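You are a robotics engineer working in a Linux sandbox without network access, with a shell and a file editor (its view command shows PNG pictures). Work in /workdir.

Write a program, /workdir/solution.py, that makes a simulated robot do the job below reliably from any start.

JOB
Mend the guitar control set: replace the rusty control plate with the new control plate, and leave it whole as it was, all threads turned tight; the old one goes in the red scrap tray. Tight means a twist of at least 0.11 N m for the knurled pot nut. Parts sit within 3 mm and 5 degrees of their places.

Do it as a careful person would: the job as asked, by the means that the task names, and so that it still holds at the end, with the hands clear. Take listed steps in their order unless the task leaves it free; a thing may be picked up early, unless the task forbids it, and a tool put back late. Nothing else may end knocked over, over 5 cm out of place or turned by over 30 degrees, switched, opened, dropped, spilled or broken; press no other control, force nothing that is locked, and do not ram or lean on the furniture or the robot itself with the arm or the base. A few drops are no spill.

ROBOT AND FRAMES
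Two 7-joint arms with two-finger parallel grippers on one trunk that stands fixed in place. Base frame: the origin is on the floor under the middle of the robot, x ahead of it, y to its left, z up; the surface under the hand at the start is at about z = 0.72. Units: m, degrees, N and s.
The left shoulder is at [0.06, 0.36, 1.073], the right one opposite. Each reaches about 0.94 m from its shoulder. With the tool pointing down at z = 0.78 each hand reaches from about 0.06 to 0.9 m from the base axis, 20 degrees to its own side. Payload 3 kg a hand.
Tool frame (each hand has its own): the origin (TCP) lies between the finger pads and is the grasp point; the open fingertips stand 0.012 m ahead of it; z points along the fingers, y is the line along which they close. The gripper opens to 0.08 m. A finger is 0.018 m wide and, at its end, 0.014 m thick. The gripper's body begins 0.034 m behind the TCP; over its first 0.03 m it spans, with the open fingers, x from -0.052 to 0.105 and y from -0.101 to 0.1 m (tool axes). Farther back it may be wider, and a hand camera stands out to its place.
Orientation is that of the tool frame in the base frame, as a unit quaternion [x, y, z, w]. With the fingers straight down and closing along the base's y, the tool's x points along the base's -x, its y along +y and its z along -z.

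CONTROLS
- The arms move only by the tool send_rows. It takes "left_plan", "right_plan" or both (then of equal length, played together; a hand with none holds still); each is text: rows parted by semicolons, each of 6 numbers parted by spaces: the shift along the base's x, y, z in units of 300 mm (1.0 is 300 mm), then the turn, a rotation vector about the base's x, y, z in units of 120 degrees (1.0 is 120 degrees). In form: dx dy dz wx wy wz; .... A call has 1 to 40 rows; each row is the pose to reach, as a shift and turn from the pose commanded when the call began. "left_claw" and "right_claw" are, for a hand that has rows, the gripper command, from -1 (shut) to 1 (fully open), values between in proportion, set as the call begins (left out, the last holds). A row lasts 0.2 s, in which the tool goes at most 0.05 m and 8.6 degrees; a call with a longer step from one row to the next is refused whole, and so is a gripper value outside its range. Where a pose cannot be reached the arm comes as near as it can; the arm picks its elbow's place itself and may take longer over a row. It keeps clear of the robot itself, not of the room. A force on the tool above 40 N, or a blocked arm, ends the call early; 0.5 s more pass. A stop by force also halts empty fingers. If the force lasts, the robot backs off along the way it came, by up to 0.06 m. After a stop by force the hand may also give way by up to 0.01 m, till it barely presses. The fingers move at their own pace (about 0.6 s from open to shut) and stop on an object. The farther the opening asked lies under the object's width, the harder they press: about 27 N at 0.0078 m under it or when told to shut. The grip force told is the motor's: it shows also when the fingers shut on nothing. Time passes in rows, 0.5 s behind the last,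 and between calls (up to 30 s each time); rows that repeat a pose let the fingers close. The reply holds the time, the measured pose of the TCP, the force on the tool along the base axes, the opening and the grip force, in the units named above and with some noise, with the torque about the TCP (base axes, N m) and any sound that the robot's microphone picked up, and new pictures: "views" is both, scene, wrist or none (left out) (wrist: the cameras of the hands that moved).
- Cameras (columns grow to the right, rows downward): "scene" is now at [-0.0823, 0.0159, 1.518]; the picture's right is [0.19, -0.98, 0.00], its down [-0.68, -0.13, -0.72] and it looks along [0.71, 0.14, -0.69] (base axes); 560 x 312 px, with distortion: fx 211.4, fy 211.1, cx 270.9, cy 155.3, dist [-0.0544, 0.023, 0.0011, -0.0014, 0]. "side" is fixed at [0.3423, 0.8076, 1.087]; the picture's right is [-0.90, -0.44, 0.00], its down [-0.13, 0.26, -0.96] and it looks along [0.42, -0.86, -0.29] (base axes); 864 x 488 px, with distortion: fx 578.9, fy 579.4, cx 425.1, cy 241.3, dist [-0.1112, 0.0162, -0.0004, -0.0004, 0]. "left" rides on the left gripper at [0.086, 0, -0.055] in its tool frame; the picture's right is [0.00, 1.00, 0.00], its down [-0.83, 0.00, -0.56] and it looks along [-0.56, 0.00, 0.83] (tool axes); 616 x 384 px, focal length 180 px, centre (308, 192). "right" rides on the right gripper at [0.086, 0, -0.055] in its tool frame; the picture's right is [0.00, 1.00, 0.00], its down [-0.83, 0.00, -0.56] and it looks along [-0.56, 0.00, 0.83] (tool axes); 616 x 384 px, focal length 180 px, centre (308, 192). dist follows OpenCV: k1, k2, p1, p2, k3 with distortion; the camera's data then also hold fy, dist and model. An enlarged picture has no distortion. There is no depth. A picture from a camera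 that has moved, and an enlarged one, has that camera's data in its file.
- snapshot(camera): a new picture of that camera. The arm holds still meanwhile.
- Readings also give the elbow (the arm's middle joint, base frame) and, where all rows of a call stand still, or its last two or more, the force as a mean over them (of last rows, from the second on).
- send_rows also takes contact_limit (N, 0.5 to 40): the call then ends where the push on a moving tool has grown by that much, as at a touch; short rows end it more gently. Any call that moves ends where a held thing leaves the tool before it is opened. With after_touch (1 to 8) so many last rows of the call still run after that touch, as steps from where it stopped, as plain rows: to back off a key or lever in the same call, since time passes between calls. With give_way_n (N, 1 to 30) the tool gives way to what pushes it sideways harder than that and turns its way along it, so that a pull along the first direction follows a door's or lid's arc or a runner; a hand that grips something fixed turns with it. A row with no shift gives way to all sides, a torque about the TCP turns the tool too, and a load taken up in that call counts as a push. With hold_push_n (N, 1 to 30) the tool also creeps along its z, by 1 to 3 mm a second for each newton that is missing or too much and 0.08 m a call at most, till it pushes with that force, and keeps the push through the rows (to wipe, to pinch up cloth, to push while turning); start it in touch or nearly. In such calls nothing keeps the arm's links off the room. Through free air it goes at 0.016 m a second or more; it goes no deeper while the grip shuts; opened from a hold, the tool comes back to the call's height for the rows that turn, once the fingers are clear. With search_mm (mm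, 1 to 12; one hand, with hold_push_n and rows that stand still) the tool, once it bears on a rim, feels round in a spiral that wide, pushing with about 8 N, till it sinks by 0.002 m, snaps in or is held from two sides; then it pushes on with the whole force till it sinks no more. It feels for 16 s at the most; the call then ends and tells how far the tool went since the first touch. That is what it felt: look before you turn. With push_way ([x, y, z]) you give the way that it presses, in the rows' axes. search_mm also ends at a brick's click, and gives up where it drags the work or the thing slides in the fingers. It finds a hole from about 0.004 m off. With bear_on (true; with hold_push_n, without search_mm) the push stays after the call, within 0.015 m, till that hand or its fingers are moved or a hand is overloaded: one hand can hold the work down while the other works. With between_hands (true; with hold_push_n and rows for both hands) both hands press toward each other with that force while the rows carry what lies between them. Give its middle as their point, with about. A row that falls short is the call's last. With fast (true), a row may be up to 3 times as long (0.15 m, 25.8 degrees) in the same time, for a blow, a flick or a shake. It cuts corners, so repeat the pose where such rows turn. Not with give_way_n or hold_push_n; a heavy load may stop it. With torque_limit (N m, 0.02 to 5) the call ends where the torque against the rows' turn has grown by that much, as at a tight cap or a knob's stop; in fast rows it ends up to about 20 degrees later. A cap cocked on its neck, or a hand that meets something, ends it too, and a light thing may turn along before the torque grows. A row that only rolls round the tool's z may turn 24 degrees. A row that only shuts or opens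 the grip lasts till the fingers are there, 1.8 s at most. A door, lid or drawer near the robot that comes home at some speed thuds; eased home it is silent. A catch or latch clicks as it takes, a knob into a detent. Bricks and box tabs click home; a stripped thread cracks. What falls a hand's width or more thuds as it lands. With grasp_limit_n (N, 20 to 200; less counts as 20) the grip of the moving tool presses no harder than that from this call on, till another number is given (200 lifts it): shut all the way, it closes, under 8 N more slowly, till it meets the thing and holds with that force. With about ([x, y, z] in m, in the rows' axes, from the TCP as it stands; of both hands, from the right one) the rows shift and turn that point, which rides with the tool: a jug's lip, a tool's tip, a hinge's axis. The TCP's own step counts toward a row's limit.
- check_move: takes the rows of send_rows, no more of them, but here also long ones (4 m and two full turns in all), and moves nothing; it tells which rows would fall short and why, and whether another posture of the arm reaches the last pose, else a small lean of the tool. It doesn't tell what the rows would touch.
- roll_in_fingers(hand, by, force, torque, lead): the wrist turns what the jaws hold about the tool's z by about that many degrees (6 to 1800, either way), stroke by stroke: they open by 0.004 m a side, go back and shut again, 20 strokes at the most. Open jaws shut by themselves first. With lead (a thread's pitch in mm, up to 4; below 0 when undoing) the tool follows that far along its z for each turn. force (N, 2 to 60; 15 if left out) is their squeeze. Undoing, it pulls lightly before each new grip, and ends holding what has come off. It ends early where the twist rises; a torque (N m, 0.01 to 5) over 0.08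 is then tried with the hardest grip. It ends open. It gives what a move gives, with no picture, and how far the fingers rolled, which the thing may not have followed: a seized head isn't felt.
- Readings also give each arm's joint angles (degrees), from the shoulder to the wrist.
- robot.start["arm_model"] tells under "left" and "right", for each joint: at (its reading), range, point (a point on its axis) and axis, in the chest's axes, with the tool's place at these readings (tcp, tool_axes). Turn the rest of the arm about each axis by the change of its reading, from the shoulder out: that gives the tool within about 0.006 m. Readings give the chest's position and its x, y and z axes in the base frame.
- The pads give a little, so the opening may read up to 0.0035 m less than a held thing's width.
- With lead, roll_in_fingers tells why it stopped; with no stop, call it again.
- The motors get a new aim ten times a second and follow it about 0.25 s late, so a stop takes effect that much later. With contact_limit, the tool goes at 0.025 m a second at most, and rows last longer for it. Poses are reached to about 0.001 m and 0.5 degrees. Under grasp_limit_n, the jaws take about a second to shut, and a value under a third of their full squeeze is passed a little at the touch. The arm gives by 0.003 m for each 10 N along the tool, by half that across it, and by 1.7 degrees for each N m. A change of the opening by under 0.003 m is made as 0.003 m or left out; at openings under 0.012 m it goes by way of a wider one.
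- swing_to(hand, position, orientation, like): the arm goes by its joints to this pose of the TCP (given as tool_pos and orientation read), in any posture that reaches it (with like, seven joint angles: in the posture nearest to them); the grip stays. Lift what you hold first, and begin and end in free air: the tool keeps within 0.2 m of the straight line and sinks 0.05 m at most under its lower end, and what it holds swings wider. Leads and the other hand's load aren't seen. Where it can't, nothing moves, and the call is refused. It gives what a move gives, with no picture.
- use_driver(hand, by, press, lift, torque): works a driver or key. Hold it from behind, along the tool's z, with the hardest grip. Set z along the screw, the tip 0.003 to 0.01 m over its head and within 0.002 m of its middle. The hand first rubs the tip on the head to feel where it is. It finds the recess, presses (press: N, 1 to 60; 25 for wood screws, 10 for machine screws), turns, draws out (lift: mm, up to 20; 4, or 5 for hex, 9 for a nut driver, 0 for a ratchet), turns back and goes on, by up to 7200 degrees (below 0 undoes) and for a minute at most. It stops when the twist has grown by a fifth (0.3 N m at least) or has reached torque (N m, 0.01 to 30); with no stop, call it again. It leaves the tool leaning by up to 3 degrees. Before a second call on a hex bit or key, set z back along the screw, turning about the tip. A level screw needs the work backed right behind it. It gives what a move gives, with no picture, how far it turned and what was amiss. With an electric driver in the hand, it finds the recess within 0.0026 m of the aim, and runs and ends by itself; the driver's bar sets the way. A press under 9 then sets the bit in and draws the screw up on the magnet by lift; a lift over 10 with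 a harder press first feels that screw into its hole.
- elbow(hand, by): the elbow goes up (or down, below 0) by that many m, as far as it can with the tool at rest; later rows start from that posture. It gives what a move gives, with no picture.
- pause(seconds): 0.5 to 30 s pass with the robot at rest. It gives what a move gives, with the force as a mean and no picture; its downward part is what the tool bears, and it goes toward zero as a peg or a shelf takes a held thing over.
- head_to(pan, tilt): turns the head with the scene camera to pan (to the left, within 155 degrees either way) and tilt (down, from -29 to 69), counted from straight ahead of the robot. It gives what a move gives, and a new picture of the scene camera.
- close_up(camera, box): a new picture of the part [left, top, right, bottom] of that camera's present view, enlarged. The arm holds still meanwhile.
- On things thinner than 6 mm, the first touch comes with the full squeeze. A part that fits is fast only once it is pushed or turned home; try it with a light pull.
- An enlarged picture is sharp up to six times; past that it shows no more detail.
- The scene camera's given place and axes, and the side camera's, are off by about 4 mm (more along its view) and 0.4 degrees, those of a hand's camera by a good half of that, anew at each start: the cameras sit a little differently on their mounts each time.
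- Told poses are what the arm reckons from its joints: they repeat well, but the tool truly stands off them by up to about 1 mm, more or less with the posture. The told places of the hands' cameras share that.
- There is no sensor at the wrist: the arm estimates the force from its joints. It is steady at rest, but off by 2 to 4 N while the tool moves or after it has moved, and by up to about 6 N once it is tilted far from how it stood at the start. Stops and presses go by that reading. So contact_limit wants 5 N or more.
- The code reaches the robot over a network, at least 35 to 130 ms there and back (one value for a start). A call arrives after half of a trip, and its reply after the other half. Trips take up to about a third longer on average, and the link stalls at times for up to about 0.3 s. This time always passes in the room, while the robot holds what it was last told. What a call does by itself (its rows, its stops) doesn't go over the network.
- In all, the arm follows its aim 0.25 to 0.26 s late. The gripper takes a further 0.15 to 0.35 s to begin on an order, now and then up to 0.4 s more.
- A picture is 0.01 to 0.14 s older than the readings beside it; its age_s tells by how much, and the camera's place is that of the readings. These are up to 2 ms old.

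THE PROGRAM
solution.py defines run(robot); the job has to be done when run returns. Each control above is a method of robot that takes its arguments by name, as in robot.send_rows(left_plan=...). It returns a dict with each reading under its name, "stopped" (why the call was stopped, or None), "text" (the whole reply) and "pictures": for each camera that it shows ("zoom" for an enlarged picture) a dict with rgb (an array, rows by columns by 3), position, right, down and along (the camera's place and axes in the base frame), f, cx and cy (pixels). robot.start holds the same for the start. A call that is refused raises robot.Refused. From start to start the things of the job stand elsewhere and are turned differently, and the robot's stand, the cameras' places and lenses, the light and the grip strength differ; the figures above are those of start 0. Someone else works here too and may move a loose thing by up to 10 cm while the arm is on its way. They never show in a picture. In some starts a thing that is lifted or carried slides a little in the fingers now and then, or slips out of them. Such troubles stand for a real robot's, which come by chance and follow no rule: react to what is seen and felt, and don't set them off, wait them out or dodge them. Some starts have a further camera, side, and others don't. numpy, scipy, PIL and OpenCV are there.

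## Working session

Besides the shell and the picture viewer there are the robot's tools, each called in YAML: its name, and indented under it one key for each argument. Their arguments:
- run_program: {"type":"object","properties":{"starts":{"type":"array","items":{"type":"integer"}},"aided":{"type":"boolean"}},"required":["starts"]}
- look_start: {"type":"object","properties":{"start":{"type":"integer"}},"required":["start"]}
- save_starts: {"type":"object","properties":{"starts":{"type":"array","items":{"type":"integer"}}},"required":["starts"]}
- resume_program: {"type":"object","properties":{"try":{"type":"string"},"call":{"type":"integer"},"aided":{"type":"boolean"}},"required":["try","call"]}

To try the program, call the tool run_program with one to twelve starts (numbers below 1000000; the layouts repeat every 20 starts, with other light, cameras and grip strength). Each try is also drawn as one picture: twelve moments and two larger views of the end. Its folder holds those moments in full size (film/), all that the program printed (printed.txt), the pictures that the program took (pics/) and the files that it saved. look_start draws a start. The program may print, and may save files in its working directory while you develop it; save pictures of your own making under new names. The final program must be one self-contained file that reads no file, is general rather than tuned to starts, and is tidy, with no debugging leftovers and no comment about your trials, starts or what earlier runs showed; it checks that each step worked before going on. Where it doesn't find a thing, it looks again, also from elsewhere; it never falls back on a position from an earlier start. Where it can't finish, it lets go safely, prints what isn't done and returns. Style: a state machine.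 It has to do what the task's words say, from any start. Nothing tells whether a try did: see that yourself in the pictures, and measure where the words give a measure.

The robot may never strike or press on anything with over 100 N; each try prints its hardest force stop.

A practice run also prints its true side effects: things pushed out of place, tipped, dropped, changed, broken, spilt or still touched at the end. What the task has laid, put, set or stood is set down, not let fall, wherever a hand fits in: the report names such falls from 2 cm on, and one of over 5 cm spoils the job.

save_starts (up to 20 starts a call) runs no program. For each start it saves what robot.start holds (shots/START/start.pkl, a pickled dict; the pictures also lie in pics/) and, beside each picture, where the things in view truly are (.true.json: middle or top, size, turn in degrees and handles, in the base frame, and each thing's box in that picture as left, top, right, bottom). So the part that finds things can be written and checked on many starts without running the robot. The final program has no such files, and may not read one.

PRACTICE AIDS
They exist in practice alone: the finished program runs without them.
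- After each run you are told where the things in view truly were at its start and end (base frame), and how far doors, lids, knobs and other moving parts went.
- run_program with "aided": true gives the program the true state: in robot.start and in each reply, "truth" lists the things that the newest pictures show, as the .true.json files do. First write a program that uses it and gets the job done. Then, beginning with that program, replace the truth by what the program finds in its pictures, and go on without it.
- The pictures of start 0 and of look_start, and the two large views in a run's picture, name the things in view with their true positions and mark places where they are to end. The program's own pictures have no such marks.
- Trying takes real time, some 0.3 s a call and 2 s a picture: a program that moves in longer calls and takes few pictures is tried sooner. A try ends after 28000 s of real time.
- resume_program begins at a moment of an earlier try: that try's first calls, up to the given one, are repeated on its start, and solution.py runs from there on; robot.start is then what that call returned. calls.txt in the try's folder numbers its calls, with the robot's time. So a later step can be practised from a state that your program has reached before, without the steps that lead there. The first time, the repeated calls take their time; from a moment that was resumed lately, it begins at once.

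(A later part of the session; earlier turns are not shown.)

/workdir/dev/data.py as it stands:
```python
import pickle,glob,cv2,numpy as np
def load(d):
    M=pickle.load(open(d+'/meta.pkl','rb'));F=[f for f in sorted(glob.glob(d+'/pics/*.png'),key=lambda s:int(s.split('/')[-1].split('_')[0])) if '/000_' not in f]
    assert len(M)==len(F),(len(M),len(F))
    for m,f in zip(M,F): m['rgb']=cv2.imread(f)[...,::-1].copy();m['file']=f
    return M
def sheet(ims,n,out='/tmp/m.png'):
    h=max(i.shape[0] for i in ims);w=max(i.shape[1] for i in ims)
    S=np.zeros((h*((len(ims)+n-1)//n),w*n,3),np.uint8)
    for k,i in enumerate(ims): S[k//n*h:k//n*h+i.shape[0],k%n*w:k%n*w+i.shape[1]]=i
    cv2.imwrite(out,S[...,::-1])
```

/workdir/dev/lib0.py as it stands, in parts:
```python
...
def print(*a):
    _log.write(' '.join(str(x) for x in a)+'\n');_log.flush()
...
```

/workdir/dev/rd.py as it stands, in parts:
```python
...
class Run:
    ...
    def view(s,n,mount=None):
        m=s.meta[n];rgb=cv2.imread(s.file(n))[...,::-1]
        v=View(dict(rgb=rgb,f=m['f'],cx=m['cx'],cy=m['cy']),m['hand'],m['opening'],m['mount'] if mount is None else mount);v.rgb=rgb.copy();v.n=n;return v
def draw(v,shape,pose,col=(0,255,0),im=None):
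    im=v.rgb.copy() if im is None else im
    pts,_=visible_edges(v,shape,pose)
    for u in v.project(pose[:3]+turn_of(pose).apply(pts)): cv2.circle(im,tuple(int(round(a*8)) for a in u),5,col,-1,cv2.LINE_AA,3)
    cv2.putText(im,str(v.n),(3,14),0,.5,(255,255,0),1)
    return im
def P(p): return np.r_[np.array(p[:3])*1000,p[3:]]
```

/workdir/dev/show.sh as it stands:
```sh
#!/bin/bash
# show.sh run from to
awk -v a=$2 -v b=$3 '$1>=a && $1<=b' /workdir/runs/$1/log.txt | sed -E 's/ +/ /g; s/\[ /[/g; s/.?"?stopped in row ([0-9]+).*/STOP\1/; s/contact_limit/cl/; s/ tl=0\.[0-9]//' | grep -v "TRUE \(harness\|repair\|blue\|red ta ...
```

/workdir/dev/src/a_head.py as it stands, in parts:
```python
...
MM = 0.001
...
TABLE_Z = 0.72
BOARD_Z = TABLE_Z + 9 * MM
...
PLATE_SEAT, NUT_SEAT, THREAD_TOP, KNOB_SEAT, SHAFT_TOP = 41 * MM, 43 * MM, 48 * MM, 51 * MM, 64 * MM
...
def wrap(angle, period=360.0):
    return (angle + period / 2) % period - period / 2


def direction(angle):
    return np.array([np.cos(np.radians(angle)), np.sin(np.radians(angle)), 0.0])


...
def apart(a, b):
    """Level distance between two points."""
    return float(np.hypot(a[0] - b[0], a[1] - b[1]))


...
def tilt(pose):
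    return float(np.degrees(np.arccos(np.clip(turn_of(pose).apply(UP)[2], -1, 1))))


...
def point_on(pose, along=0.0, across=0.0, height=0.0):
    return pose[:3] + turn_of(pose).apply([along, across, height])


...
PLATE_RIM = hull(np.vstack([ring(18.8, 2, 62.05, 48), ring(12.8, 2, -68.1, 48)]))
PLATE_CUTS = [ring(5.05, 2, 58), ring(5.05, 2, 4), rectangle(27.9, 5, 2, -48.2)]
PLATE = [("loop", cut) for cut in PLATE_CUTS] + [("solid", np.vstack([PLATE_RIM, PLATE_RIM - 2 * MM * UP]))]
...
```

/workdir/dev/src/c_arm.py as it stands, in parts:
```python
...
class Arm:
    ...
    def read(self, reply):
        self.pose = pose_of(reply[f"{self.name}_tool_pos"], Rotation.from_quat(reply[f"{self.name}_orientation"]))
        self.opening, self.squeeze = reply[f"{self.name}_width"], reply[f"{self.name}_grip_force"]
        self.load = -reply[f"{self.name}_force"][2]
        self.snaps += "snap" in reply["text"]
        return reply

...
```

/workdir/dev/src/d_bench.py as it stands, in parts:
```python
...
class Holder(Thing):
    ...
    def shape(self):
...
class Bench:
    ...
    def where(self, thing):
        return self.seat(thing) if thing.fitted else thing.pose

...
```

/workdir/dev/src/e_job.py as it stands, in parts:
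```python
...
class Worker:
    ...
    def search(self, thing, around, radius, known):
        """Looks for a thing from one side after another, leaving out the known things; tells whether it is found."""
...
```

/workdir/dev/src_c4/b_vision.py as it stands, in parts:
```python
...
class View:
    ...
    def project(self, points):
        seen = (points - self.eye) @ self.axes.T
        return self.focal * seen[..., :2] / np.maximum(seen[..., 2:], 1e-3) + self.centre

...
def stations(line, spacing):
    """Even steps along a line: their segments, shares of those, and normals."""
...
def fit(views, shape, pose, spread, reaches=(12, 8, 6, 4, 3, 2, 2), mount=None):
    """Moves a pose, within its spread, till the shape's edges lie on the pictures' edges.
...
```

run_program:
  starts: [2,4,7,9,10,19,0,13]
  aided: true

```text
start 2: the program ran to its end; ended at 998 s after 486 calls; force stops 0; side effects: cp old was dropped, not set down; rusty control plate was let fall 5 cm into its place; picture: runs/030_start2/film.png
truly, at the start (base frame, m): new control plate middle [0.545, 0.165, 0.739], turned -90.0 degrees; knurled pot nut middle [0.585, -0.034, 0.775], turned -90.0 degrees; knurled control knob middle [0.585, -0.034, 0.79], turned -90.0 degrees; knurled pot nut middle [0.585, -0.088, 0.775], turned -90.0 degrees; knurled control knob middle [0.585, -0.088, 0.79], turned -90.0 degrees; rusty control plate middle [0.585, -0.03, 0.771], turned -90.0 degrees; scrap tray top [0.595, -0.23, 0.733], turned -90.0 degrees; red scrap tray middle [0.595, -0.23, 0.74], turned -90.0 degrees; harness holder middle [0.585, -0.03, 0.761], turned -90.0 degrees; repair parts board middle [0.595, -0.03, 0.729], turned -90.0 degrees; blue flannel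 middle [0.73, -0.451, 0.737], its own corners [[0.7, -0.378, 0.721], [0.656, -0.479, 0.722], [0.753, -0.547, 0.727], [0.804, -0.371, 0.723]], 30% lying open; repair leaflet middle [0.844, -0.12, 0.853], turned -89.0 degrees; red tape gun middle [0.93, 0.396, 0.749], turned -90.0 degrees
truly, at the end (base frame, m): new control plate middle [0.545, 0.165, 0.739], turned -90.0 degrees; knurled pot nut middle [0.434, 0.011, 0.723], turned 67.0 degrees; knurled control knob middle [0.428, -0.082, 0.73], turned -114.0 degrees; knurled pot nut middle [0.465, -0.156, 0.723], turned 68.0 degrees; knurled control knob middle [0.463, -0.071, 0.73], turned -90.0 degrees; rusty control plate middle [0.613, -0.139, 0.736], turned -174.0 degrees; scrap tray top [0.597, -0.22, 0.733], turned -91.0 degrees; red scrap tray middle [0.597, -0.22, 0.74], turned -91.0 degrees; blue flannel middle [0.73, -0.451, 0.737], its own corners [[0.7, -0.378, 0.721], [0.656, -0.479, 0.722], [0.753, -0.547, 0.727], [0.804, -0.371, 0.723]], 30% lying open
DROP 59 park middle knob
DROP 208 scrap_plate rusty plate
! 229 pick_up the rusty plate is not in the fingers
! 235 pick_up the rusty plate is not where it was
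! 290 find the rusty plate is not to be seen
! 331 find the rusty plate is not to be seen
! 372 find the rusty plate is not to be seen
! 413 find the rusty plate is not to be seen
! 439 pick_up the rusty plate is not in the fingers
! 445 pick_up the rusty plate is not where it was
! 463 pick_up the rusty plate is not where it was
! 481 pick_up the rusty plate is not where it was
Stopped: the rusty plate is not where it was. Not done: rusty plate, new plate, outer nut, middle nut, outer knob, middle knob.
calls 486 t 998.3 cpu 207

start 4: the program ran to its end; ended at 1273 s after 608 calls; force stops 0; side effects: cp old was dropped, not set down; rusty control plate was let fall 6 cm into its place; picture: runs/030_start4/film.png
truly, at the start (base frame, m): new control plate middle [0.545, 0.265, 0.739], turned -90.0 degrees; knurled pot nut middle [0.585, 0.066, 0.775], turned -90.0 degrees; knurled control knob middle [0.585, 0.066, 0.79], turned -90.0 degrees; knurled pot nut middle [0.585, 0.012, 0.775], turned -90.0 degrees; knurled control knob middle [0.585, 0.012, 0.79], turned -90.0 degrees; rusty control plate middle [0.585, 0.07, 0.771], turned -90.0 degrees; scrap tray top [0.595, -0.13, 0.733], turned -90.0 degrees; red scrap tray middle [0.595, -0.13, 0.74], turned -90.0 degrees; harness holder middle [0.585, 0.07, 0.761], turned -90.0 degrees; repair parts board middle [0.595, 0.07, 0.729], turned -90.0 degrees; repair leaflet middle [0.818, 0.003, 0.853], turned -90.0 degrees; blue flannel middle [0.73, -0.351, 0.737], its own corners [[0.7, -0.278, 0.721], [0.656, -0.378, 0.722], [0.753, -0.447, 0.727], [0.804, -0.271, 0.723]], 30% lying open
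truly, at the end (base frame, m): new control plate middle [0.545, 0.265, 0.739], turned -90.0 degrees; knurled pot nut middle [0.454, 0.091, 0.723], turned 118.0 degrees; knurled control knob middle [0.465, 0.067, 0.73], turned -90.0 degrees; knurled pot nut middle [0.443, -0.055, 0.723], turned 112.0 degrees; knurled control knob middle [0.43, 0.025, 0.73], turned -90.0 degrees; rusty control plate middle [0.598, -0.08, 0.745], turned -171.0 degrees; scrap tray top [0.595, -0.106, 0.733], turned -90.0 degrees; blue flannel middle [0.73, -0.351, 0.737], its own corners [[0.7, -0.278, 0.721], [0.656, -0.378, 0.722], [0.753, -0.447, 0.727], [0.804, -0.271, 0.723]], 30% lying open
DROP 192 park middle nut
! 228 pick_up the rusty plate is not in the fingers
DROP 251 scrap_plate rusty plate
! 339 find the rusty plate is not to be seen
! 384 find the rusty plate is not to be seen
! 429 find the rusty plate is not to be seen
! 474 find the rusty plate is not to be seen
! 519 find the rusty plate is not to be seen
! 542 pick_up the rusty plate is not in the fingers
! 548 pick_up the rusty plate is not where it was
! 580 pick_up the rusty plate is not in the fingers
! 587 pick_up the rusty plate is not where it was
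! 603 pick_up the right hand was stopped on its way
Stopped: the right hand was stopped on its way. Not done: rusty plate, new plate, outer nut, middle nut, outer knob, middle knob.
calls 608 t 1272.9 cpu 289

start 7: the program ran to its end; ended at 1302 s after 618 calls; force stops 0; side effects: none; picture: runs/030_start7/film.png
truly, at the start (base frame, m): new control plate middle [0.695, 0.265, 0.739], turned -90.0 degrees; knurled pot nut middle [0.735, 0.066, 0.775], turned -90.0 degrees; knurled control knob middle [0.735, 0.066, 0.79], turned -90.0 degrees; knurled pot nut middle [0.735, 0.012, 0.775], turned -90.0 degrees; knurled control knob middle [0.735, 0.012, 0.79], turned -90.0 degrees; rusty control plate middle [0.735, 0.07, 0.771], turned -90.0 degrees; scrap tray top [0.745, -0.13, 0.733], turned -90.0 degrees; red scrap tray middle [0.745, -0.13, 0.74], turned -90.0 degrees; harness holder middle [0.735, 0.07, 0.761], turned -90.0 degrees; repair parts board middle [0.745, 0.07, 0.729], turned -90.0 degrees; blue flannel middle [0.88, -0.351, 0.737], its own corners [[0.85, -0.278, 0.721], [0.806, -0.378, 0.722], [0.903, -0.447, 0.727], [0.954, -0.271, 0.723]], 30% lying open; repair leaflet middle [1.008, 0.019, 0.853], turned -98.0 degrees
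truly, at the end (base frame, m): new control plate middle [0.682, 0.185, 0.745], turned -90.0 degrees; knurled pot nut middle [0.583, 0.116, 0.723], turned 22.0 degrees; knurled control knob middle [0.581, 0.034, 0.73], turned -91.0 degrees; knurled pot nut middle [0.614, -0.056, 0.723], turned 112.0 degrees; knurled control knob middle [0.613, 0.028, 0.73], turned -90.0 degrees; rusty control plate middle [0.745, -0.129, 0.734], turned 180.0 degrees; scrap tray top [0.745, -0.13, 0.733], turned -90.0 degrees
DROP 262 fit_plate new plate
! 281 pick_up the new plate is not in the fingers
! 288 pick_up the new plate is not where it was
! 362 find the new plate is not to be seen
! 411 find the new plate is not to be seen
! 460 find the new plate is not to be seen
! 509 find the new plate is not to be seen
! 558 find the new plate is not to be seen
! 578 pick_up the left hand was stopped on its way
! 586 pick_up the new plate is not where it was
! 609 pick_up the left hand was stopped on its way
! 613 pick_up the left hand was stopped on its way
Stopped: the left hand was stopped on its way. Not done: new plate, outer nut, middle nut, outer knob, middle knob.
calls 618 t 1302.2 cpu 277

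start 9: the program ran to its end; ended at 1433 s after 663 calls; force stops 0; side effects: none; picture: runs/030_start9/film.png
truly, at the start (base frame, m): new control plate middle [0.545, 0.165, 0.739], turned -90.0 degrees; knurled pot nut middle [0.585, -0.034, 0.775], turned -90.0 degrees; knurled control knob middle [0.585, -0.034, 0.79], turned -90.0 degrees; knurled pot nut middle [0.585, -0.088, 0.775], turned -90.0 degrees; knurled control knob middle [0.585, -0.088, 0.79], turned -90.0 degrees; rusty control plate middle [0.585, -0.03, 0.771], turned -90.0 degrees; scrap tray top [0.595, -0.23, 0.733], turned -90.0 degrees; red scrap tray middle [0.595, -0.23, 0.74], turned -90.0 degrees; harness holder middle [0.585, -0.03, 0.761], turned -90.0 degrees; repair parts board middle [0.595, -0.03, 0.729], turned -90.0 degrees; blue flannel middle [0.73, -0.451, 0.737], its own corners [[0.7, -0.378, 0.721], [0.656, -0.478, 0.722], [0.753, -0.547, 0.727], [0.804, -0.371, 0.723]], 30% lying open; repair leaflet middle [0.828, -0.04, 0.853], turned -88.0 degrees
truly, at the end (base frame, m): new control plate middle [0.545, 0.165, 0.739], turned -90.0 degrees; knurled pot nut middle [0.436, 0.015, 0.723], turned 58.0 degrees; knurled control knob middle [0.429, -0.072, 0.73], turned -90.0 degrees; knurled pot nut middle [0.464, -0.156, 0.723], turned -67.0 degrees; knurled control knob middle [0.463, -0.076, 0.73], turned -90.0 degrees; rusty control plate middle [0.461, -0.03, 0.728], turned 179.0 degrees; scrap tray top [0.595, -0.23, 0.733], turned -90.0 degrees; red scrap tray middle [0.595, -0.23, 0.74], turned -90.0 degrees; blue flannel middle [0.73, -0.451, 0.737], its own corners [[0.7, -0.378, 0.721], [0.656, -0.478, 0.722], [0.753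, -0.547, 0.727], [0.804, -0.371, 0.723]], 30% lying open
DROP 61 park middle knob
DROP 131 park outer nut
DROP 250 scrap_plate rusty plate
! 342 find the rusty plate is not to be seen
! 415 find the rusty plate is not to be seen
! 488 find the rusty plate is not to be seen
! 557 find the rusty plate is not to be seen
! 626 find the rusty plate is not to be seen
! 643 scrap_plate the rusty plate is not seen in the fingers
! 646 park there is no bare place for the rusty plate
! 648 park there is no bare place for the rusty plate
! 650 park there is no bare place for the rusty plate
! 652 park there is no bare place for the rusty plate
! 654 park there is no bare place for the rusty plate
! 656 park there is no bare place for the rusty plate
! 658 park there is no bare place for the rusty plate
Stopped: there is no bare place for the rusty plate. Not done: rusty plate, new plate, outer nut, middle nut, outer knob, middle knob.
calls 663 t 1433.0 cpu 323

start 10: the program ran to its end; ended at 854 s after 415 calls; force stops 0; side effects: cp old was dropped, not set down; rusty control plate was let fall 9 cm into its place; picture: runs/030_start10/film.png
truly, at the start (base frame, m): new control plate middle [0.645, 0.215, 0.739], turned -90.0 degrees; knurled pot nut middle [0.685, 0.016, 0.775], turned -90.0 degrees; knurled control knob middle [0.685, 0.016, 0.79], turned -90.0 degrees; knurled pot nut middle [0.685, -0.038, 0.775], turned -90.0 degrees; knurled control knob middle [0.685, -0.038, 0.79], turned -90.0 degrees; rusty control plate middle [0.685, 0.02, 0.771], turned -90.0 degrees; scrap tray top [0.695, -0.18, 0.733], turned -90.0 degrees; harness holder middle [0.685, 0.02, 0.761], turned -90.0 degrees; red scrap tray middle [0.695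, -0.18, 0.74], turned -90.0 degrees; repair parts board middle [0.695, 0.02, 0.729], turned -90.0 degrees; repair leaflet middle [0.924, -0.017, 0.853], turned -93.0 degrees; blue flannel middle [0.83, -0.401, 0.737], its own corners [[0.8, -0.328, 0.721], [0.756, -0.429, 0.722], [0.853, -0.497, 0.727], [0.904, -0.321, 0.723]], 30% lying open
truly, at the end (base frame, m): new control plate middle [0.645, 0.215, 0.739], turned -90.0 degrees; knurled pot nut middle [0.535, 0.072, 0.723], turned 67.0 degrees; knurled control knob middle [0.53, -0.018, 0.73], turned -90.0 degrees; knurled pot nut middle [0.564, -0.105, 0.723], turned -23.0 degrees; knurled control knob middle [0.563, -0.022, 0.73], turned -91.0 degrees; rusty control plate middle [0.694, -0.166, 0.734], turned -173.0 degrees; scrap tray top [0.698, -0.179, 0.733], turned -90.0 degrees
DROP 216 scrap_plate rusty plate
! 296 find the rusty plate is not to be seen
! 320 pick_up the rusty plate is not where it was
! 382 pick_up the right hand was stopped on its way
! 389 pick_up the right hand was stopped on its way
! 395 pick_up the right hand was stopped on its way
! 402 pick_up the right hand was stopped on its way
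! 410 pick_up the right hand was stopped on its way
Stopped: the right hand was stopped on its way. Not done: rusty plate, new plate, outer nut, middle nut, outer knob, middle knob.
calls 415 t 854.3 cpu 133

start 19: the program ran to its end; ended at 964 s after 554 calls; force stops 0; side effects: none; picture: runs/030_start19/film.png
truly, at the start (base frame, m): new control plate middle [0.645, 0.165, 0.739], turned -90.0 degrees; knurled pot nut middle [0.685, -0.034, 0.775], turned -90.0 degrees; knurled control knob middle [0.685, -0.034, 0.79], turned -90.0 degrees; knurled pot nut middle [0.685, -0.088, 0.775], turned -90.0 degrees; knurled control knob middle [0.685, -0.088, 0.79], turned -90.0 degrees; rusty control plate middle [0.685, -0.03, 0.771], turned -90.0 degrees; scrap tray top [0.695, -0.23, 0.733], turned -90.0 degrees; red scrap tray middle [0.695, -0.23, 0.74], turned -90.0 degrees; harness holder middle [0.685, -0.03, 0.761], turned -90.0 degrees; repair parts board middle [0.695, -0.03, 0.729], turned -90.0 degrees
truly, at the end (base frame, m): new control plate middle [0.685, -0.03, 0.771], turned -90.0 degrees; knurled pot nut middle [0.685, -0.033, 0.775], turned 162.0 degrees; knurled control knob middle [0.685, -0.033, 0.79], turned -89.0 degrees; knurled pot nut middle [0.685, -0.087, 0.775], turned -120.0 degrees; knurled control knob middle [0.685, -0.087, 0.79], turned -89.0 degrees; rusty control plate middle [0.696, -0.23, 0.734], turned -180.0 degrees; scrap tray top [0.696, -0.23, 0.733], turned -90.0 degrees; red scrap tray middle [0.696, -0.23, 0.74], turned -90.0 degrees
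DROP 58 park middle knob
DROP 286 start_nut outer nut
The new plate is on, the nuts are tight, the knobs are fast and the rusty plate is in the tray.
calls 554 t 963.9 cpu 24

start 0: the program ran to its end; ended at 1154 s after 542 calls; force stops 0; side effects: rusty control plate was let fall 3 cm into its place; picture: runs/030_start0/film.png
truly, at the start (base frame, m): new control plate middle [0.695, 0.315, 0.739], turned -90.0 degrees; knurled pot nut middle [0.735, 0.116, 0.775], turned -90.0 degrees; knurled control knob middle [0.735, 0.116, 0.79], turned -90.0 degrees; knurled pot nut middle [0.735, 0.062, 0.775], turned -90.0 degrees; knurled control knob middle [0.735, 0.062, 0.79], turned -90.0 degrees; rusty control plate middle [0.735, 0.12, 0.771], turned -90.0 degrees; scrap tray top [0.745, -0.08, 0.733], turned -90.0 degrees; red scrap tray middle [0.745, -0.08, 0.74], turned -90.0 degrees
truly, at the end (base frame, m): new control plate middle [0.695, 0.315, 0.739], turned -90.0 degrees; knurled pot nut middle [0.582, 0.161, 0.723], turned 111.0 degrees; knurled control knob middle [0.582, 0.086, 0.73], turned -90.0 degrees; knurled pot nut middle [0.613, -0.006, 0.723], turned 22.0 degrees; knurled control knob middle [0.614, 0.079, 0.73], turned -90.0 degrees; rusty control plate middle [0.736, 0.102, 0.795], turned -98.0 degrees; scrap tray top [0.745, -0.08, 0.733], turned -90.0 degrees
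DROP 57 park middle knob
! 228 park the middle nut met nothing to rest on
DROP 250 scrap_plate rusty plate
! 342 find the rusty plate is not to be seen
! 379 find the rusty plate is not to be seen
! 420 find the rusty plate is not to be seen
! 461 find the rusty plate is not to be seen
! 502 find the rusty plate is not to be seen
! 539 find the rusty plate is not to be seen
Stopped: the rusty plate is not to be seen. Not done: rusty plate, new plate, outer nut, middle nut, outer knob, middle knob.
calls 542 t 1153.6 cpu 240

start 13: the program ran to its end; ended at 1239 s after 599 calls; force stops 0; side effects: cp old was dropped, not set down; rusty control plate was let fall 8 cm into its place; picture: runs/030_start13/film.png
truly, at the start (base frame, m): new control plate middle [0.645, 0.265, 0.739], turned -90.0 degrees; knurled pot nut middle [0.685, 0.066, 0.775], turned -90.0 degrees; knurled control knob middle [0.685, 0.066, 0.79], turned -90.0 degrees; knurled pot nut middle [0.685, 0.012, 0.775], turned -90.0 degrees; knurled control knob middle [0.685, 0.012, 0.79], turned -90.0 degrees; rusty control plate middle [0.685, 0.07, 0.771], turned -90.0 degrees; scrap tray top [0.695, -0.13, 0.733], turned -90.0 degrees; red scrap tray middle [0.695, -0.13, 0.74], turned -90.0 degrees; harness holder middle [0.685, 0.07, 0.761], turned -90.0 degrees; blue flannel middle [0.83, -0.351, 0.737], its own corners [[0.8, -0.278, 0.721], [0.756, -0.379, 0.722], [0.853, -0.447, 0.727], [0.904, -0.271, 0.723]], 30% lying open; repair parts board middle [0.695, 0.07, 0.729], turned -90.0 degrees
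truly, at the end (base frame, m): new control plate middle [0.645, 0.265, 0.739], turned -90.0 degrees; knurled pot nut middle [0.528, 0.017, 0.723], turned 113.0 degrees; knurled control knob middle [0.614, 0.045, 0.739], turned -90.0 degrees; knurled pot nut middle [0.564, -0.057, 0.723], turned 112.0 degrees; knurled control knob middle [0.563, 0.027, 0.73], turned -90.0 degrees; rusty control plate middle [0.695, -0.118, 0.734], turned -176.0 degrees; scrap tray top [0.695, -0.13, 0.733], turned -90.0 degrees
DROP 56 park middle knob
DROP 229 scrap_plate rusty plate
! 317 find the rusty plate is not to be seen
! 338 pick_up the rusty plate is not where it was
! 376 find the rusty plate is not to be seen
! 409 find the rusty plate is not to be seen
! 420 pick_up the rusty plate is not where it was
! 448 pick_up the rusty plate is not where it was
! 494 find the rusty plate is not to be seen
! 513 pick_up the rusty plate is not where it was
! 547 find the rusty plate is not to be seen
! 568 pick_up the rusty plate is not where it was
! 594 pick_up the rusty plate is not where it was
Stopped: the rusty plate is not where it was. Not done: rusty plate, new plate, outer nut, middle nut, outer knob, middle knob.
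calls 599 t 1238.7 cpu 297
```

```bash
cd /workdir/dev && for s in 2:208 4:251 7:288 9:250 10:216 0:250 13:229; do r=${s%:*}; n=${s#*:}; echo "## $r"; ./show.sh 030_start$r $n $((n+${L:-22})) 130 | grep -E "TRUE (rusty|new)|fit PL|cand" | head -6; done; python3 - <<'E'
from rd import *
ims=[]
for r,n in ((2,235),(4,251),(7,288),(9,250),(10,216),(0,250)):
    R=Run(f'030_start{r}');ns=[k for k in R.meta if k>n][:1];ims+=[R.view(k).rgb for k in ns]
sheet(ims,2)
E
```

```text
## 2
 214 368.1 TRUE rusty control plate [0.614, -0.143, 0.736] -162.0 21
 214 368.1 cand [214] ['0.52 [613.3 -141.8 729. -160. ]', '0.40 [641.3 -129.8 729. 25. ]', '0.40 [565.3 -157.8 729. -165. ]']
 218 373.9 fit PLATE [216, 218] q=0.92 [614.2 -142.6 734.9 -23. -1.1 -161.6] d [0.9 -0.8 5.9 -23. -1.1 -1.6] 
 222 384.7 fit PLATE [222] q=0.88 [614.6 -142.3 734.9 -23. -1.1 -161.5] d [0.3 0.3 0. 0. 0. 0.1] 
 228 392.1 fit PLATE [228] q=0.83 [613.8 -142.6 734.9 -23. -1.1 -161.8] d [-0.7 -0.3 0. 0. 0. -0.3] 
## 4
 257 434.9 TRUE rusty control plate [0.597, -0.1, 0.746] -169.0 22
 257 434.9 cand [257] ['0.42 [698. -2. 729. 95.]', '0.35 [698. 26. 729. -90.]', '0.35 [472. -34. 729. 95.]']
 261 441.2 fit PLATE [259, 261] q=0.47 [712.5 -0.3 719.1 -35.5 0.4 272. ] d [14.5 1.7 -9.9 -35.5 0.4 177. ] 
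 265 452.2 fit PLATE [263, 265] q=0.40 [708.5 30.4 725.8 -36.7 -4.3 -91. ] d [10.6 4.4 -3.2 -36.7 -4.3 -1. ] 
 269 462.7 fit PLATE [267, 269] q=0.39 [476.1 -37.3 735.7 36.2 -1.8 92. ] d [4.1 -3.3 6.7 36.2 -1.8 -3. ] 
 271 467.9 cand [271] ['0.42 [702. -44. 729. 95.]', '0.41 [702. -128. 729. 95.]', '0.40 [702. -72. 729. -90.]']
## 7
 288 499.2 TRUE new control plate [0.682, 0.185, 0.745] -90.0 90
 288 499.2 fit PLATE [288] q=0.30 [679.5 184.4 736.5 20.3 0.9 267.1] d [-1.3 -0. 0. 0. 0. -3. ] 
 292 505.8 cand [292] ['0.42 [654.9 188.4 729. 90. ]', '0.40 [654.9 216.4 729. 85. ]', '0.39 [654.9 160.4 729. 90. ]']
 296 511.7 fit PLATE [294, 296] q=0.35 [656. 189. 727.6 -0.2 -0.1 87.5] d [1.1 0.6 -1.4 -0.2 -0.1 -2.5] 
 300 522.4 fit PLATE [298, 300] q=0.34 [656. 216.3 727.7 -0.2 -0. 87.4] d [1.1 -0.2 -1.3 -0.2 -0. 2.4] 
 304 532.7 fit PLATE [302, 304] q=0.34 [656.2 161.6 727.9 0.2 -0.2 87.4] d [1.3 1.2 -1.1 0.2 -0.2 -2.6] 
## 9
 256 449.3 TRUE rusty control plate [0.585, -0.034, 0.795] -92.0 0
 258 452.8 fit PLATE [256, 258] q=0.49 [584.3 -35.5 787.1 -0.8 -5.7 -91. ] d [-0.6 -4.3 17.1 -0.8 -5.7 -0.6] 
 260 456.4 cand [260] ['0.49 [639.6 -1. 729. 95. ]', '0.48 [639.6 -67. 729. -95. ]', '0.43 [639.6 -29. 729. 95. ]']
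 264 462.6 fit PLATE [262, 264] q=0.34 [638. -3.5 729.4 -35.8 0.4 272.1] d [-1.5 -2.5 0.4 -35.8 0.4 177.1] 
 268 473.6 fit PLATE [266, 268] q=0.31 [637.9 -67.9 731.8 -36.2 -0. -88.1] d [-1.7 -0.9 2.8 -36.2 -0. 6.9] 
 272 484.5 fit PLATE [270, 272] q=0.36 [638.3 -29.9 728.9 -35. 0.3 272. ] d [-1.3 -0.9 -0.1 -35. 0.3 177. ] 
## 10
 222 402.3 TRUE rusty control plate [0.691, -0.167, 0.734] -174.0 0
 222 402.3 cand [222] ['0.32 [571.7 -95.2 729. -95. ]', '0.29 [571.7 -123.2 729. -95. ]', '0.29 [573.7 -67.2 729. 90. ]']
 226 408.6 fit PLATE [224, 226] q=0.39 [574.8 -94.6 725.3 0.1 -0.1 -92.9] d [3. 0.6 -3.7 0.1 -0.1 2.1] 
 228 413.0 cand [228] ['0.48 [801.7 -129.2 729. 90. ]', '0.41 [799.7 -157.2 729. -95. ]', '0.41 [801.7 -101.2 729. 90. ]']
 232 420.2 fit PLATE [230, 232] q=0.50 [808.4 -125.7 729.7 34.9 0.5 89. ] d [6.7 3.5 0.7 34.9 0.5 -1. ] 
 236 430.2 fit PLATE [234, 236] q=0.48 [806.1 -151.8 726.7 19. 2.2 87.5] d [6.3 5.4 -2.3 19. 2.2 182.5] 
## 0
 256 443.4 TRUE rusty control plate [0.736, 0.102, 0.795] -98.0 0
 258 446.9 fit PLATE [256, 258] q=0.28 [734.5 120. 768.2 0. -0.2 -90. ] d [-0.3 -0.5 -1.8 0. -0.2 0.2] 
 260 450.5 cand [260] ['0.54 [793.9 132.7 729. 85. ]', '0.46 [791.9 104.7 729. -100. ]', '0.45 [787.9 70.7 729. -100. ]']
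 264 456.7 fit PLATE [262, 264] q=0.31 [762.1 125.7 767.5 17.5 1.1 267.1] d [-31.8 -7. 38.5 17.5 1.1 182.1] 
 268 467.9 fit PLATE [266, 268] q=0.28 [759.6 102.6 770.2 -18.5 1.7 82.6] d [-32.3 -2.1 41.2 -18.5 1.7 182.6] 
 272 478.7 fit PLATE [270, 272] q=0.25 [758.7 74.3 767.1 -0.3 2. 82.3] d [-29.2 3.6 38.1 -0.3 2. 182.3] 
## 13
 235 398.0 TRUE rusty control plate [0.695, -0.118, 0.734] -176.0 0
 235 398.0 cand [235] ['0.47 [810.4 -44.8 729. -95. ]', '0.46 [812.4 -16.8 729. 90. ]', '0.42 [810.4 -72.8 729. -95. ]']
 239 403.9 fit PLATE [237, 239] q=0.44 [819.6 -44. 726.4 15.4 -0.1 89.6] d [9.3 0.8 -2.6 15.4 -0.1 184.6] 
 243 413.5 fit PLATE [241, 243] q=0.44 [816.1 -15.7 728.7 0.5 -0. 87.6] d [3.7 1.1 -0.3 0.5 -0. -2.4] 
 247 423.5 fit PLATE [245, 247] q=0.44 [817.8 -71.1 726.8 15.3 -0.6 90. ] d [7.5 1.7 -2.2 15.3 -0.6 185. ] 
 249 428.7 cand [249] ['0.55 [814.4 -48.8 729. 90. ]', '0.50 [812.4 -76.8 729. 90. ]', '0.49 [814.4 -20.8 729. 90. ]']
```

View /tmp/m.png

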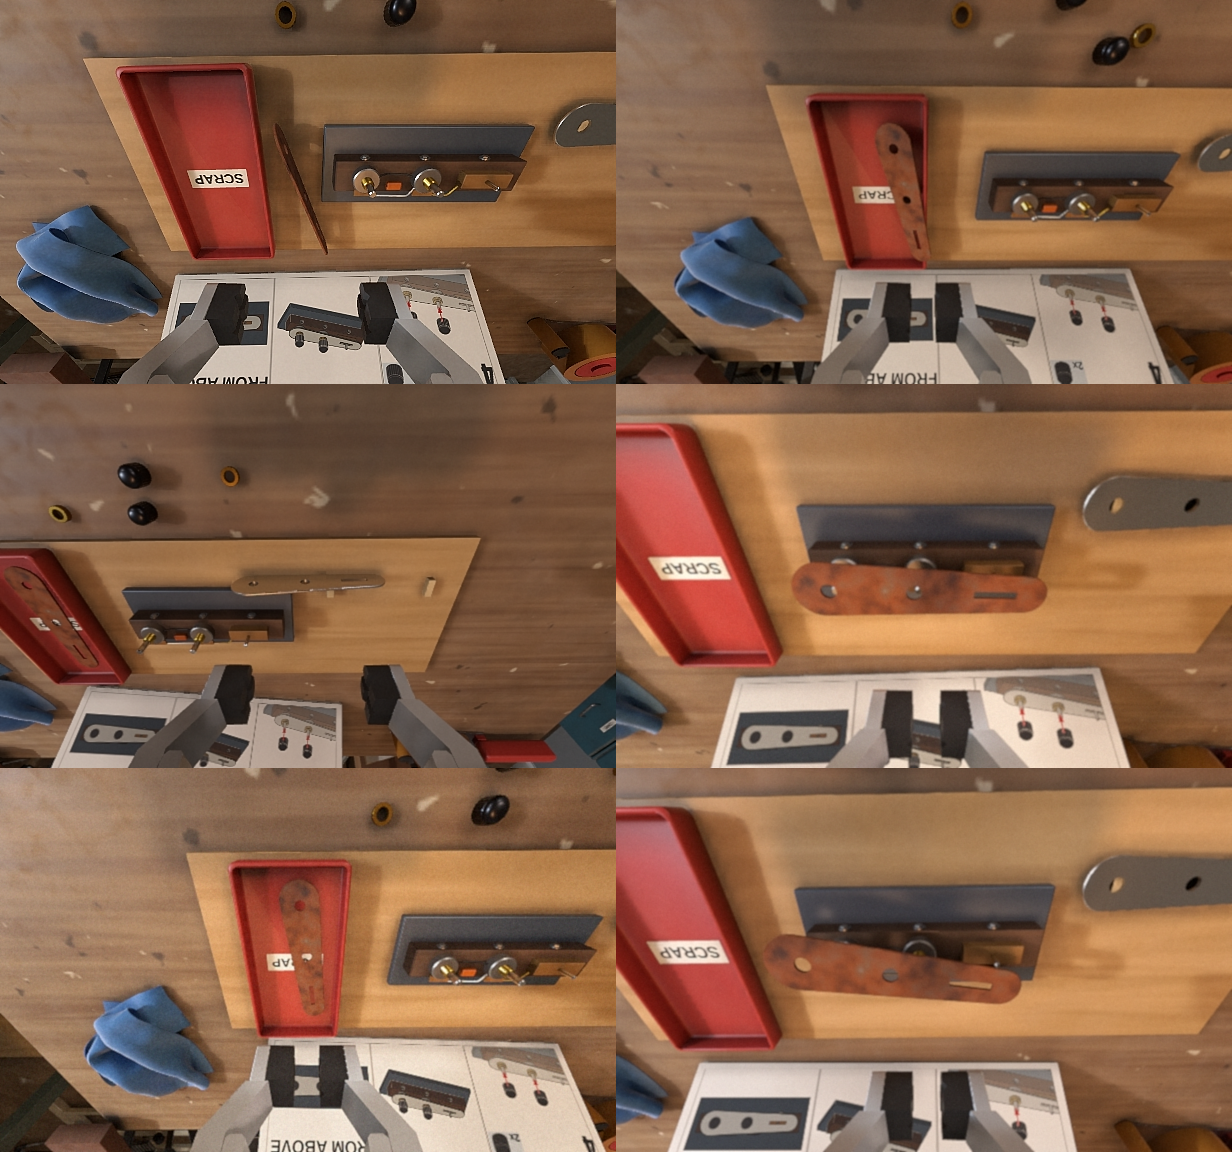

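```bash
cd /workdir/dev && for x in 2:229 7:281 2:439 4:542; do ./show.sh 030_start${x%:*} ${x#*:} ${x#*:} 130 | grep o=0; done; cat > fall_data.py <<'E'
from rd import *
import re,ast
def cases(pat):
    out=[]
    for d in sorted(glob.glob('/workdir/runs/'+pat)):
        run=d.split('/')[-1];R=Run(run);T={};cur=None;seen=set()
        for l in open(d+'/log.txt'):
            n=int(l.split()[0]) if l.split()[0].isdigit() else 0
            m=re.search(r'TRUE (rusty|new) control plate (\[.*\]) (\S+) (\S+)',l)
            if m: T[m[1]]=(np.array(ast.literal_eval(m[2])),float(m[3]),float(m[4]))
            m=re.search(r'== find (\w+) plate',l)
            if m: around=R.snap[n]['things'][6+(m[1]=='new')]['pose']
            m=re.search(r'- search (\w+) (\w+)',l)
            if m: cur=dict(run=run,which=m[1],views=[],around=around) if m[2]=='plate' else None
            m=re.search(r'cand \[(\d+)\]',l)
            if m and cur and cur['around']:
                cur['views'].append(int(m[1]))
                if len(cur['views'])==3:
                    t=T[cur['which']];key=(cur['which'],tuple((t[0]*200).round()),t[2]//5)
                    if key not in seen and apart(t[0],cur['around'])<.06:
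                        seen.add(key);cur['truth']=t;cur['V']=[R.view(k) for k in cur['views']];out.append(cur)
    return out
if __name__=='__main__':
    C=cases('028*')+cases('030*')
    for c in C: print(c['run'],c['which'],c['views'],P(c['around']).round(),'true',c['truth'][0]*1000,c['truth'][1:])
    pickle.dump([{**c,'V':None} for c in C],open('fall.pkl','wb'))
E
python3 fall_data.py
```

```text
 229 393.6 r 1 [0. 0. 0. 0. 0. 0.] o=0 {'grasp_limit_n': 200} -> [648.8 -131.1 743.8] h=198.4 tl=15.9 w=2.4 g=25.6 F=[0.3, -0.2, 0
 281 487.9 l 1 [0. 0. 0. 0. 0. 0.] o=0 {'grasp_limit_n': 200} -> [681.2 180.7 744.2] h=-89.6 tl=10.0 w=2.5 g=32.0 F=[0.7, 0.6, 1.9
 439 898.5 r 1 [0. 0. 0. 0. 0. 0.] o=0 {'grasp_limit_n': 200} -> [568. -266.9 745.6] h=-0.8 w=3.8 g=26.1 F=[-0.7, -1.7, -0.5] Mz=-
 542 1145.0 r 1 [0. 0. 0. 0. 0. 0.] o=0 {'grasp_limit_n': 200} -> [629.9 -164.1 746. ] h=2.1 w=3.8 g=27.2 F=[-0.1, -0.4, -0.6] Mz=
028_start0 rusty [256, 258, 260] [ 746.  -37.  823.   -0.    0. -103.] true [744. -38. 751.] (-101.0, 12.0)
028_start10 new [315, 317, 319] [635. 163. 736.   0.  -2. 271.] true [623. 163. 745.] (-90.0, 90.0)
028_start2 new [387, 389, 391] [519. -30. 821.   0.   0. -90.] true [529. -24. 739.] (-92.0, 35.0)
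028_start4 new [266, 268, 270] [528. 135. 820.  -0.  -0. -90.] true [530. 135. 743.] (-91.0, 35.0)
028_start7 rusty [237, 239, 241] [ 739.  -57.  820.    1.   -0. -133.] true [741. -39. 739.] (-159.0, 12.0)
030_start0 rusty [260, 274, 288] [736. 103. 820.   0.   0. -98.] true [736. 102. 795.] (-98.0, 0.0)
030_start10 rusty [222, 228, 242] [ 692. -167.  823.   -0.   -0. -174.] true [ 691. -167.  734.] (-174.0, 0.0)
030_start13 rusty [235, 249, 263] [ 694. -119.  822.   -0.    0. -176.] true [ 695. -118.  734.] (-176.0, 0.0)
030_start2 rusty [240, 242, 244] [ 614. -143.  735.  -23.   -1. -162.] true [ 615. -143.  745.] (-162.0, 90.0)
030_start4 rusty [257, 271, 285] [ 594.  -84.  822.    0.    0. -160.] true [ 597. -100.  746.] (-169.0, 22.0)
030_start7 new [292, 306, 308] [681. 184. 737.  20.   1. 270.] true [682. 185. 745.] (-90.0, 90.0)
030_start9 rusty [260, 274, 288] [586. -35. 819.   0.  -0. -92.] true [585. -34. 795.] (-92.0, 0.0)
```

```bash
cd /workdir/dev && cat > sw.py <<'E'
from rd import *
import time
C=pickle.load(open('fall.pkl','rb'))
for c in C: R=Run(c['run']);c['V']=[R.view(k) for k in c['views']]
LO,HI=float(os.environ.get('LO',25)),float(os.environ.get('HI',50))
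def edge_distances(view):
    logs = (np.log(view.image + 20) * 100).astype(np.float32)
    across, down = (cv2.Sobel(logs, cv2.CV_32F, *order).astype(np.int16) for order in ((1, 0), (0, 1)))
    edges = (cv2.Canny(across, down, LO, HI, L2gradient=True) > 0) & (view.open_sight > 0)
    across, down = across.astype(float), down.astype(float)
    way = np.arctan2(2 * (across * down).sum(2), (across ** 2 - down ** 2).sum(2))
    view.edges=edges
    return np.array([cv2.distanceTransform((~edges | (np.cos(way - k * np.pi / 6) < 0.82)).astype(np.uint8), cv2.DIST_L2, 3) for k in range(12)])
def even(line,count):
    line=np.vstack([line,line[0]]);seg,sh,_=stations(line[:,:2],np.linalg.norm(np.diff(line,axis=0),axis=1).sum()/count)
    return line[seg]*(1-sh)+line[seg+1]*sh, line[seg+1]-line[seg]
parts=[even(PLATE_RIM,32)]+[even(c,4) for c in PLATE_CUTS]
SP=np.vstack([p for p,_ in parts]);TA=np.vstack([t/np.linalg.norm(t,axis=1)[:,None] for _,t in parts])
W=1+2*(abs(SP[:,0])>.066);W=W/W.sum()
def score(views,maps,poses,reach):
    turns=Rotation.from_euler('xyz',poses[:,3:],degrees=True).as_matrix().transpose(0,2,1).astype(np.float32)
    pts=poses[:,None,:3]+SP@turns;ahead=pts+MM*TA@turns;tot=0
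    for v,m in zip(views,maps):
        px=v.project(pts);t=v.project(ahead)-px
        k=np.round(np.arctan2(t[...,0],-t[...,1])*12/np.pi).astype(int)%12
        ix=np.clip(px,0,np.array(m.shape[:0:-1])-1).round().astype(int)
        tot=tot+np.maximum(1-m[k,ix[...,1],ix[...,0]]/reach,0)@W
    return tot/len(views)
def swarm(views,around,N=60000,seed=0):
    g=np.random.default_rng(seed);maps=[edge_distances(v) for v in views]
    poses=np.c_[around[:2]+g.normal(0,.02,(N,2)),g.uniform(TABLE_Z,BOARD_Z+SHAFT_TOP+.005,N),g.uniform(-90,90,N)*g.random(N),g.normal(0,8,N),around[5]+g.normal(0,18,N)]
    step=np.array([4*MM,4*MM,4*MM,14,4,4.])
    for reach,keep,f in ((12,600,1),(9,300,.7),(7,150,.5),(5,80,.35),(4,40,.25)):
        poses=poses[np.argsort(-score(views,maps,poses,reach))[:keep]]
        best=poses;bs=score(views,maps,poses,reach)
        for it in range(3):
            tr=best[:,None]+g.normal(0,1,(keep,12,6))*step*f;s=score(views,maps,tr.reshape(-1,6),reach).reshape(keep,12)
            j=s.argmax(1);b=s.max(1)>bs;best=np.where(b[:,None],tr[np.arange(keep),j],best);bs=np.maximum(bs,s.max(1))
        poses=best
    o=np.argsort(-bs);return poses[o],bs[o]
if __name__=='__main__':
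  ims=[]
  for c in C:
    t0=time.time();ps,s=swarm(c['V'],np.array(c['around']));t1=time.time()
    F=[fit(c['V'],PLATE,p,(4*MM,4*MM,4*MM,5,3,3),(5,4,3,2,2)) for p in ps[:10]];p,q=max(F,key=lambda f:f[1])
    tr=c['truth'];e=(point_on(p,0,0,MM)-tr[0])*1000
    print(c['run'],c['which'],f's={s[0]:.2f} q={q:.2f} err',e.round(),f'yaw {wrap(p[5]-tr[1]):.0f} tilt {tilt(p):.0f}/{tr[2]:.0f}',f'{t1-t0:.1f}s {time.time()-t1:.1f}s')
    v=c['V'][0];im=v.rgb.copy();im[v.edges]=(0,255,255);ims.append(draw(v,PLATE,p,(255,0,255),im))
  sheet([ims[i] for i in (0,3,6,8)],2)
E
python3 sw.py
```

```text
028_start0 rusty s=0.79 q=0.84 err [ 0.  0. -0.] yaw -0 tilt 13/12 4.3s 0.3s
028_start10 new s=0.71 q=0.68 err [ 1. -3. -2.] yaw 1 tilt 82/90 4.3s 0.3s
028_start2 new s=0.85 q=0.88 err [ 1. -0.  1.] yaw 0 tilt 42/35 4.4s 0.3s
028_start4 new s=0.82 q=0.90 err [-0. -0.  1.] yaw -0 tilt 36/35 4.2s 0.3s
028_start7 rusty s=0.72 q=0.82 err [ 0.  0. -1.] yaw -0 tilt 15/12 4.2s 0.3s
030_start0 rusty s=0.80 q=0.87 err [-0.  0. -1.] yaw -1 tilt 1/0 4.3s 0.3s
030_start10 rusty s=0.85 q=0.78 err [ 1. -0. -1.] yaw 0 tilt 4/0 4.1s 0.3s
030_start13 rusty s=0.89 q=0.81 err [ 0. -1. -0.] yaw 0 tilt 3/0 4.5s 0.3s
030_start2 rusty s=0.82 q=0.85 err [ 0.  2. -1.] yaw 1 tilt 92/90 4.7s 0.3s
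030_start4 rusty s=0.82 q=0.88 err [ 1. -0.  0.] yaw 0 tilt 24/22 4.4s 0.3s
030_start7 new s=0.73 q=0.68 err [ 2. -2. -2.] yaw 1 tilt 79/90 4.9s 0.3s
030_start9 rusty s=0.83 q=0.88 err [ 0. -1. -1.] yaw -0 tilt 1/0 4.4s 0.3s
```

```bash
cd /workdir/dev && nproc && cat > sw2.py <<'E'
from sw import *
from multiprocessing import Pool
cv2.setNumThreads(1)
def job(a):
    i,k=a;c=C[i];g=np.random.default_rng(100*i+k);ar=np.array(c['around']);tr=c['truth'];ar[:2]=tr[0][:2];ar[5]=tr[1]
    if k<5: ar[:2]+=.03*direction(g.uniform(0,360))[:2];ar[5]+=g.choice([-30,30])
    else: ar[:2]+=.10*direction(ar[5]+90+180*(k%2))[:2];ar[5]+=90*(k>6)
    ps,s=swarm(c['V'],ar,seed=k)
    p,q=max([fit(c['V'],PLATE,p,(4*MM,4*MM,4*MM,5,3,3),(5,4,3,2,2)) for p in ps[:5]],key=lambda f:f[1])
    return f"{'+' if np.linalg.norm(point_on(p,0,0,MM)-tr[0])<.006 and abs(wrap(p[5]-tr[1]))<5 else '-'}{q:.2f}"
with Pool(4) as p: r=p.map(job,[(i,k) for i in range(12) for k in range(9)])
for i in range(12): print(C[i]['run'],*r[9*i:9*i+5],'|',*r[9*i+5:9*i+9])
E
OMP_NUM_THREADS=1 timeout 550 python3 sw2.py
```

```text
2
028_start0 +0.84 +0.84 +0.83 +0.84 +0.83 | -0.52 -0.46 -0.40 -0.46
028_start10 +0.69 -0.67 +0.69 +0.66 +0.69 | -0.56 -0.60 -0.17 -0.52
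028_start2 +0.87 +0.88 +0.88 +0.87 +0.88 | +0.87 -0.68 -0.33 -0.60
028_start4 +0.89 +0.90 +0.89 +0.90 +0.90 | -0.59 +0.89 -0.33 -0.49
028_start7 +0.81 +0.81 +0.82 +0.82 +0.82 | -0.72 -0.57 -0.72 -0.49
030_start0 +0.86 +0.86 +0.86 +0.87 +0.86 | +0.86 -0.58 -0.23 -0.49
030_start10 +0.77 +0.77 +0.77 +0.78 +0.78 | -0.64 -0.60 -0.45 -0.41
030_start13 +0.80 +0.80 +0.81 +0.81 +0.81 | -0.60 -0.60 -0.58 -0.48
030_start2 +0.84 +0.84 +0.84 +0.84 +0.84 | -0.64 -0.60 -0.73 -0.70
030_start4 +0.88 +0.88 +0.88 +0.88 +0.88 | -0.54 -0.63 -0.70 -0.48
030_start7 +0.68 +0.68 +0.68 +0.68 +0.68 | -0.56 -0.55 -0.20 -0.55
030_start9 +0.87 +0.88 +0.88 +0.88 +0.87 | -0.56 -0.51 -0.24 -0.51
```

```bash
cd /workdir/dev && python3 - <<'E'
s=open('sw2.py').read()
s=s.replace('''else '-'}{q:.2f}"''','''else '-'}{q:.2f}/{s[0]:.2f}/{fit(c['V'],PLATE[:3],p,(1e-5,0,0,0,0,0),(2,))[1]:.2f}/{tilt(p):.0f}"''').replace('range(9)])','(0,5,6,7,8)])').replace('*r[9*i:9*i+5],\'|\',*r[9*i+5:9*i+9]','*r[5*i:5*i+5]').replace('Pool(4)','Pool(2)')
open('sw2.py','w').write(s)
E
OMP_NUM_THREADS=1 timeout 550 python3 sw2.py
```

```text
028_start0 +0.84/0.76/0.90/13 -0.52/0.67/0.67/104 -0.46/0.74/0.70/57 -0.40/0.47/0.44/91 -0.46/0.65/0.62/52
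028_start10 +0.69/0.71/0.69/82 -0.56/0.73/0.82/92 -0.60/0.77/0.95/50 -0.17/0.25/0.17/69 -0.52/0.64/0.59/34
028_start2 +0.87/0.84/0.63/36 +0.87/0.77/0.63/36 -0.68/0.80/0.87/52 -0.33/0.35/0.32/44 -0.60/0.67/0.84/48
028_start4 +0.89/0.83/0.94/36 -0.59/0.73/0.81/88 +0.89/0.81/0.93/36 -0.33/0.36/0.34/39 -0.49/0.55/0.47/50
028_start7 +0.81/0.72/0.94/15 -0.72/0.62/0.60/79 -0.57/0.63/0.35/92 -0.72/0.65/0.65/83 -0.49/0.61/0.49/99
030_start0 +0.86/0.79/0.83/1 +0.86/0.72/0.82/1 -0.58/0.83/0.89/56 -0.23/0.25/0.25/58 -0.49/0.70/0.69/55
030_start10 +0.77/0.85/0.79/5 -0.64/0.68/0.54/96 -0.60/0.64/0.32/92 -0.45/0.51/0.48/92 -0.41/0.44/0.62/47
030_start13 +0.80/0.88/0.88/2 -0.60/0.64/0.18/107 -0.60/0.59/0.48/106 -0.58/0.52/0.66/80 -0.48/0.46/0.60/54
030_start2 +0.84/0.83/0.57/87 -0.64/0.66/0.67/75 -0.60/0.64/0.51/60 -0.73/0.71/0.73/77 -0.70/0.72/0.79/51
030_start4 +0.88/0.81/1.00/24 -0.54/0.57/0.51/92 -0.63/0.60/0.41/88 -0.70/0.60/0.71/84 -0.48/0.54/0.64/49
030_start7 +0.68/0.72/0.70/79 -0.56/0.74/0.73/91 -0.55/0.79/0.92/57 -0.20/0.25/0.14/33 -0.55/0.60/0.23/41
030_start9 +0.87/0.81/0.72/1 -0.56/0.70/0.73/93 -0.51/0.83/0.99/55 -0.24/0.26/0.21/64 -0.51/0.62/0.70/51
```

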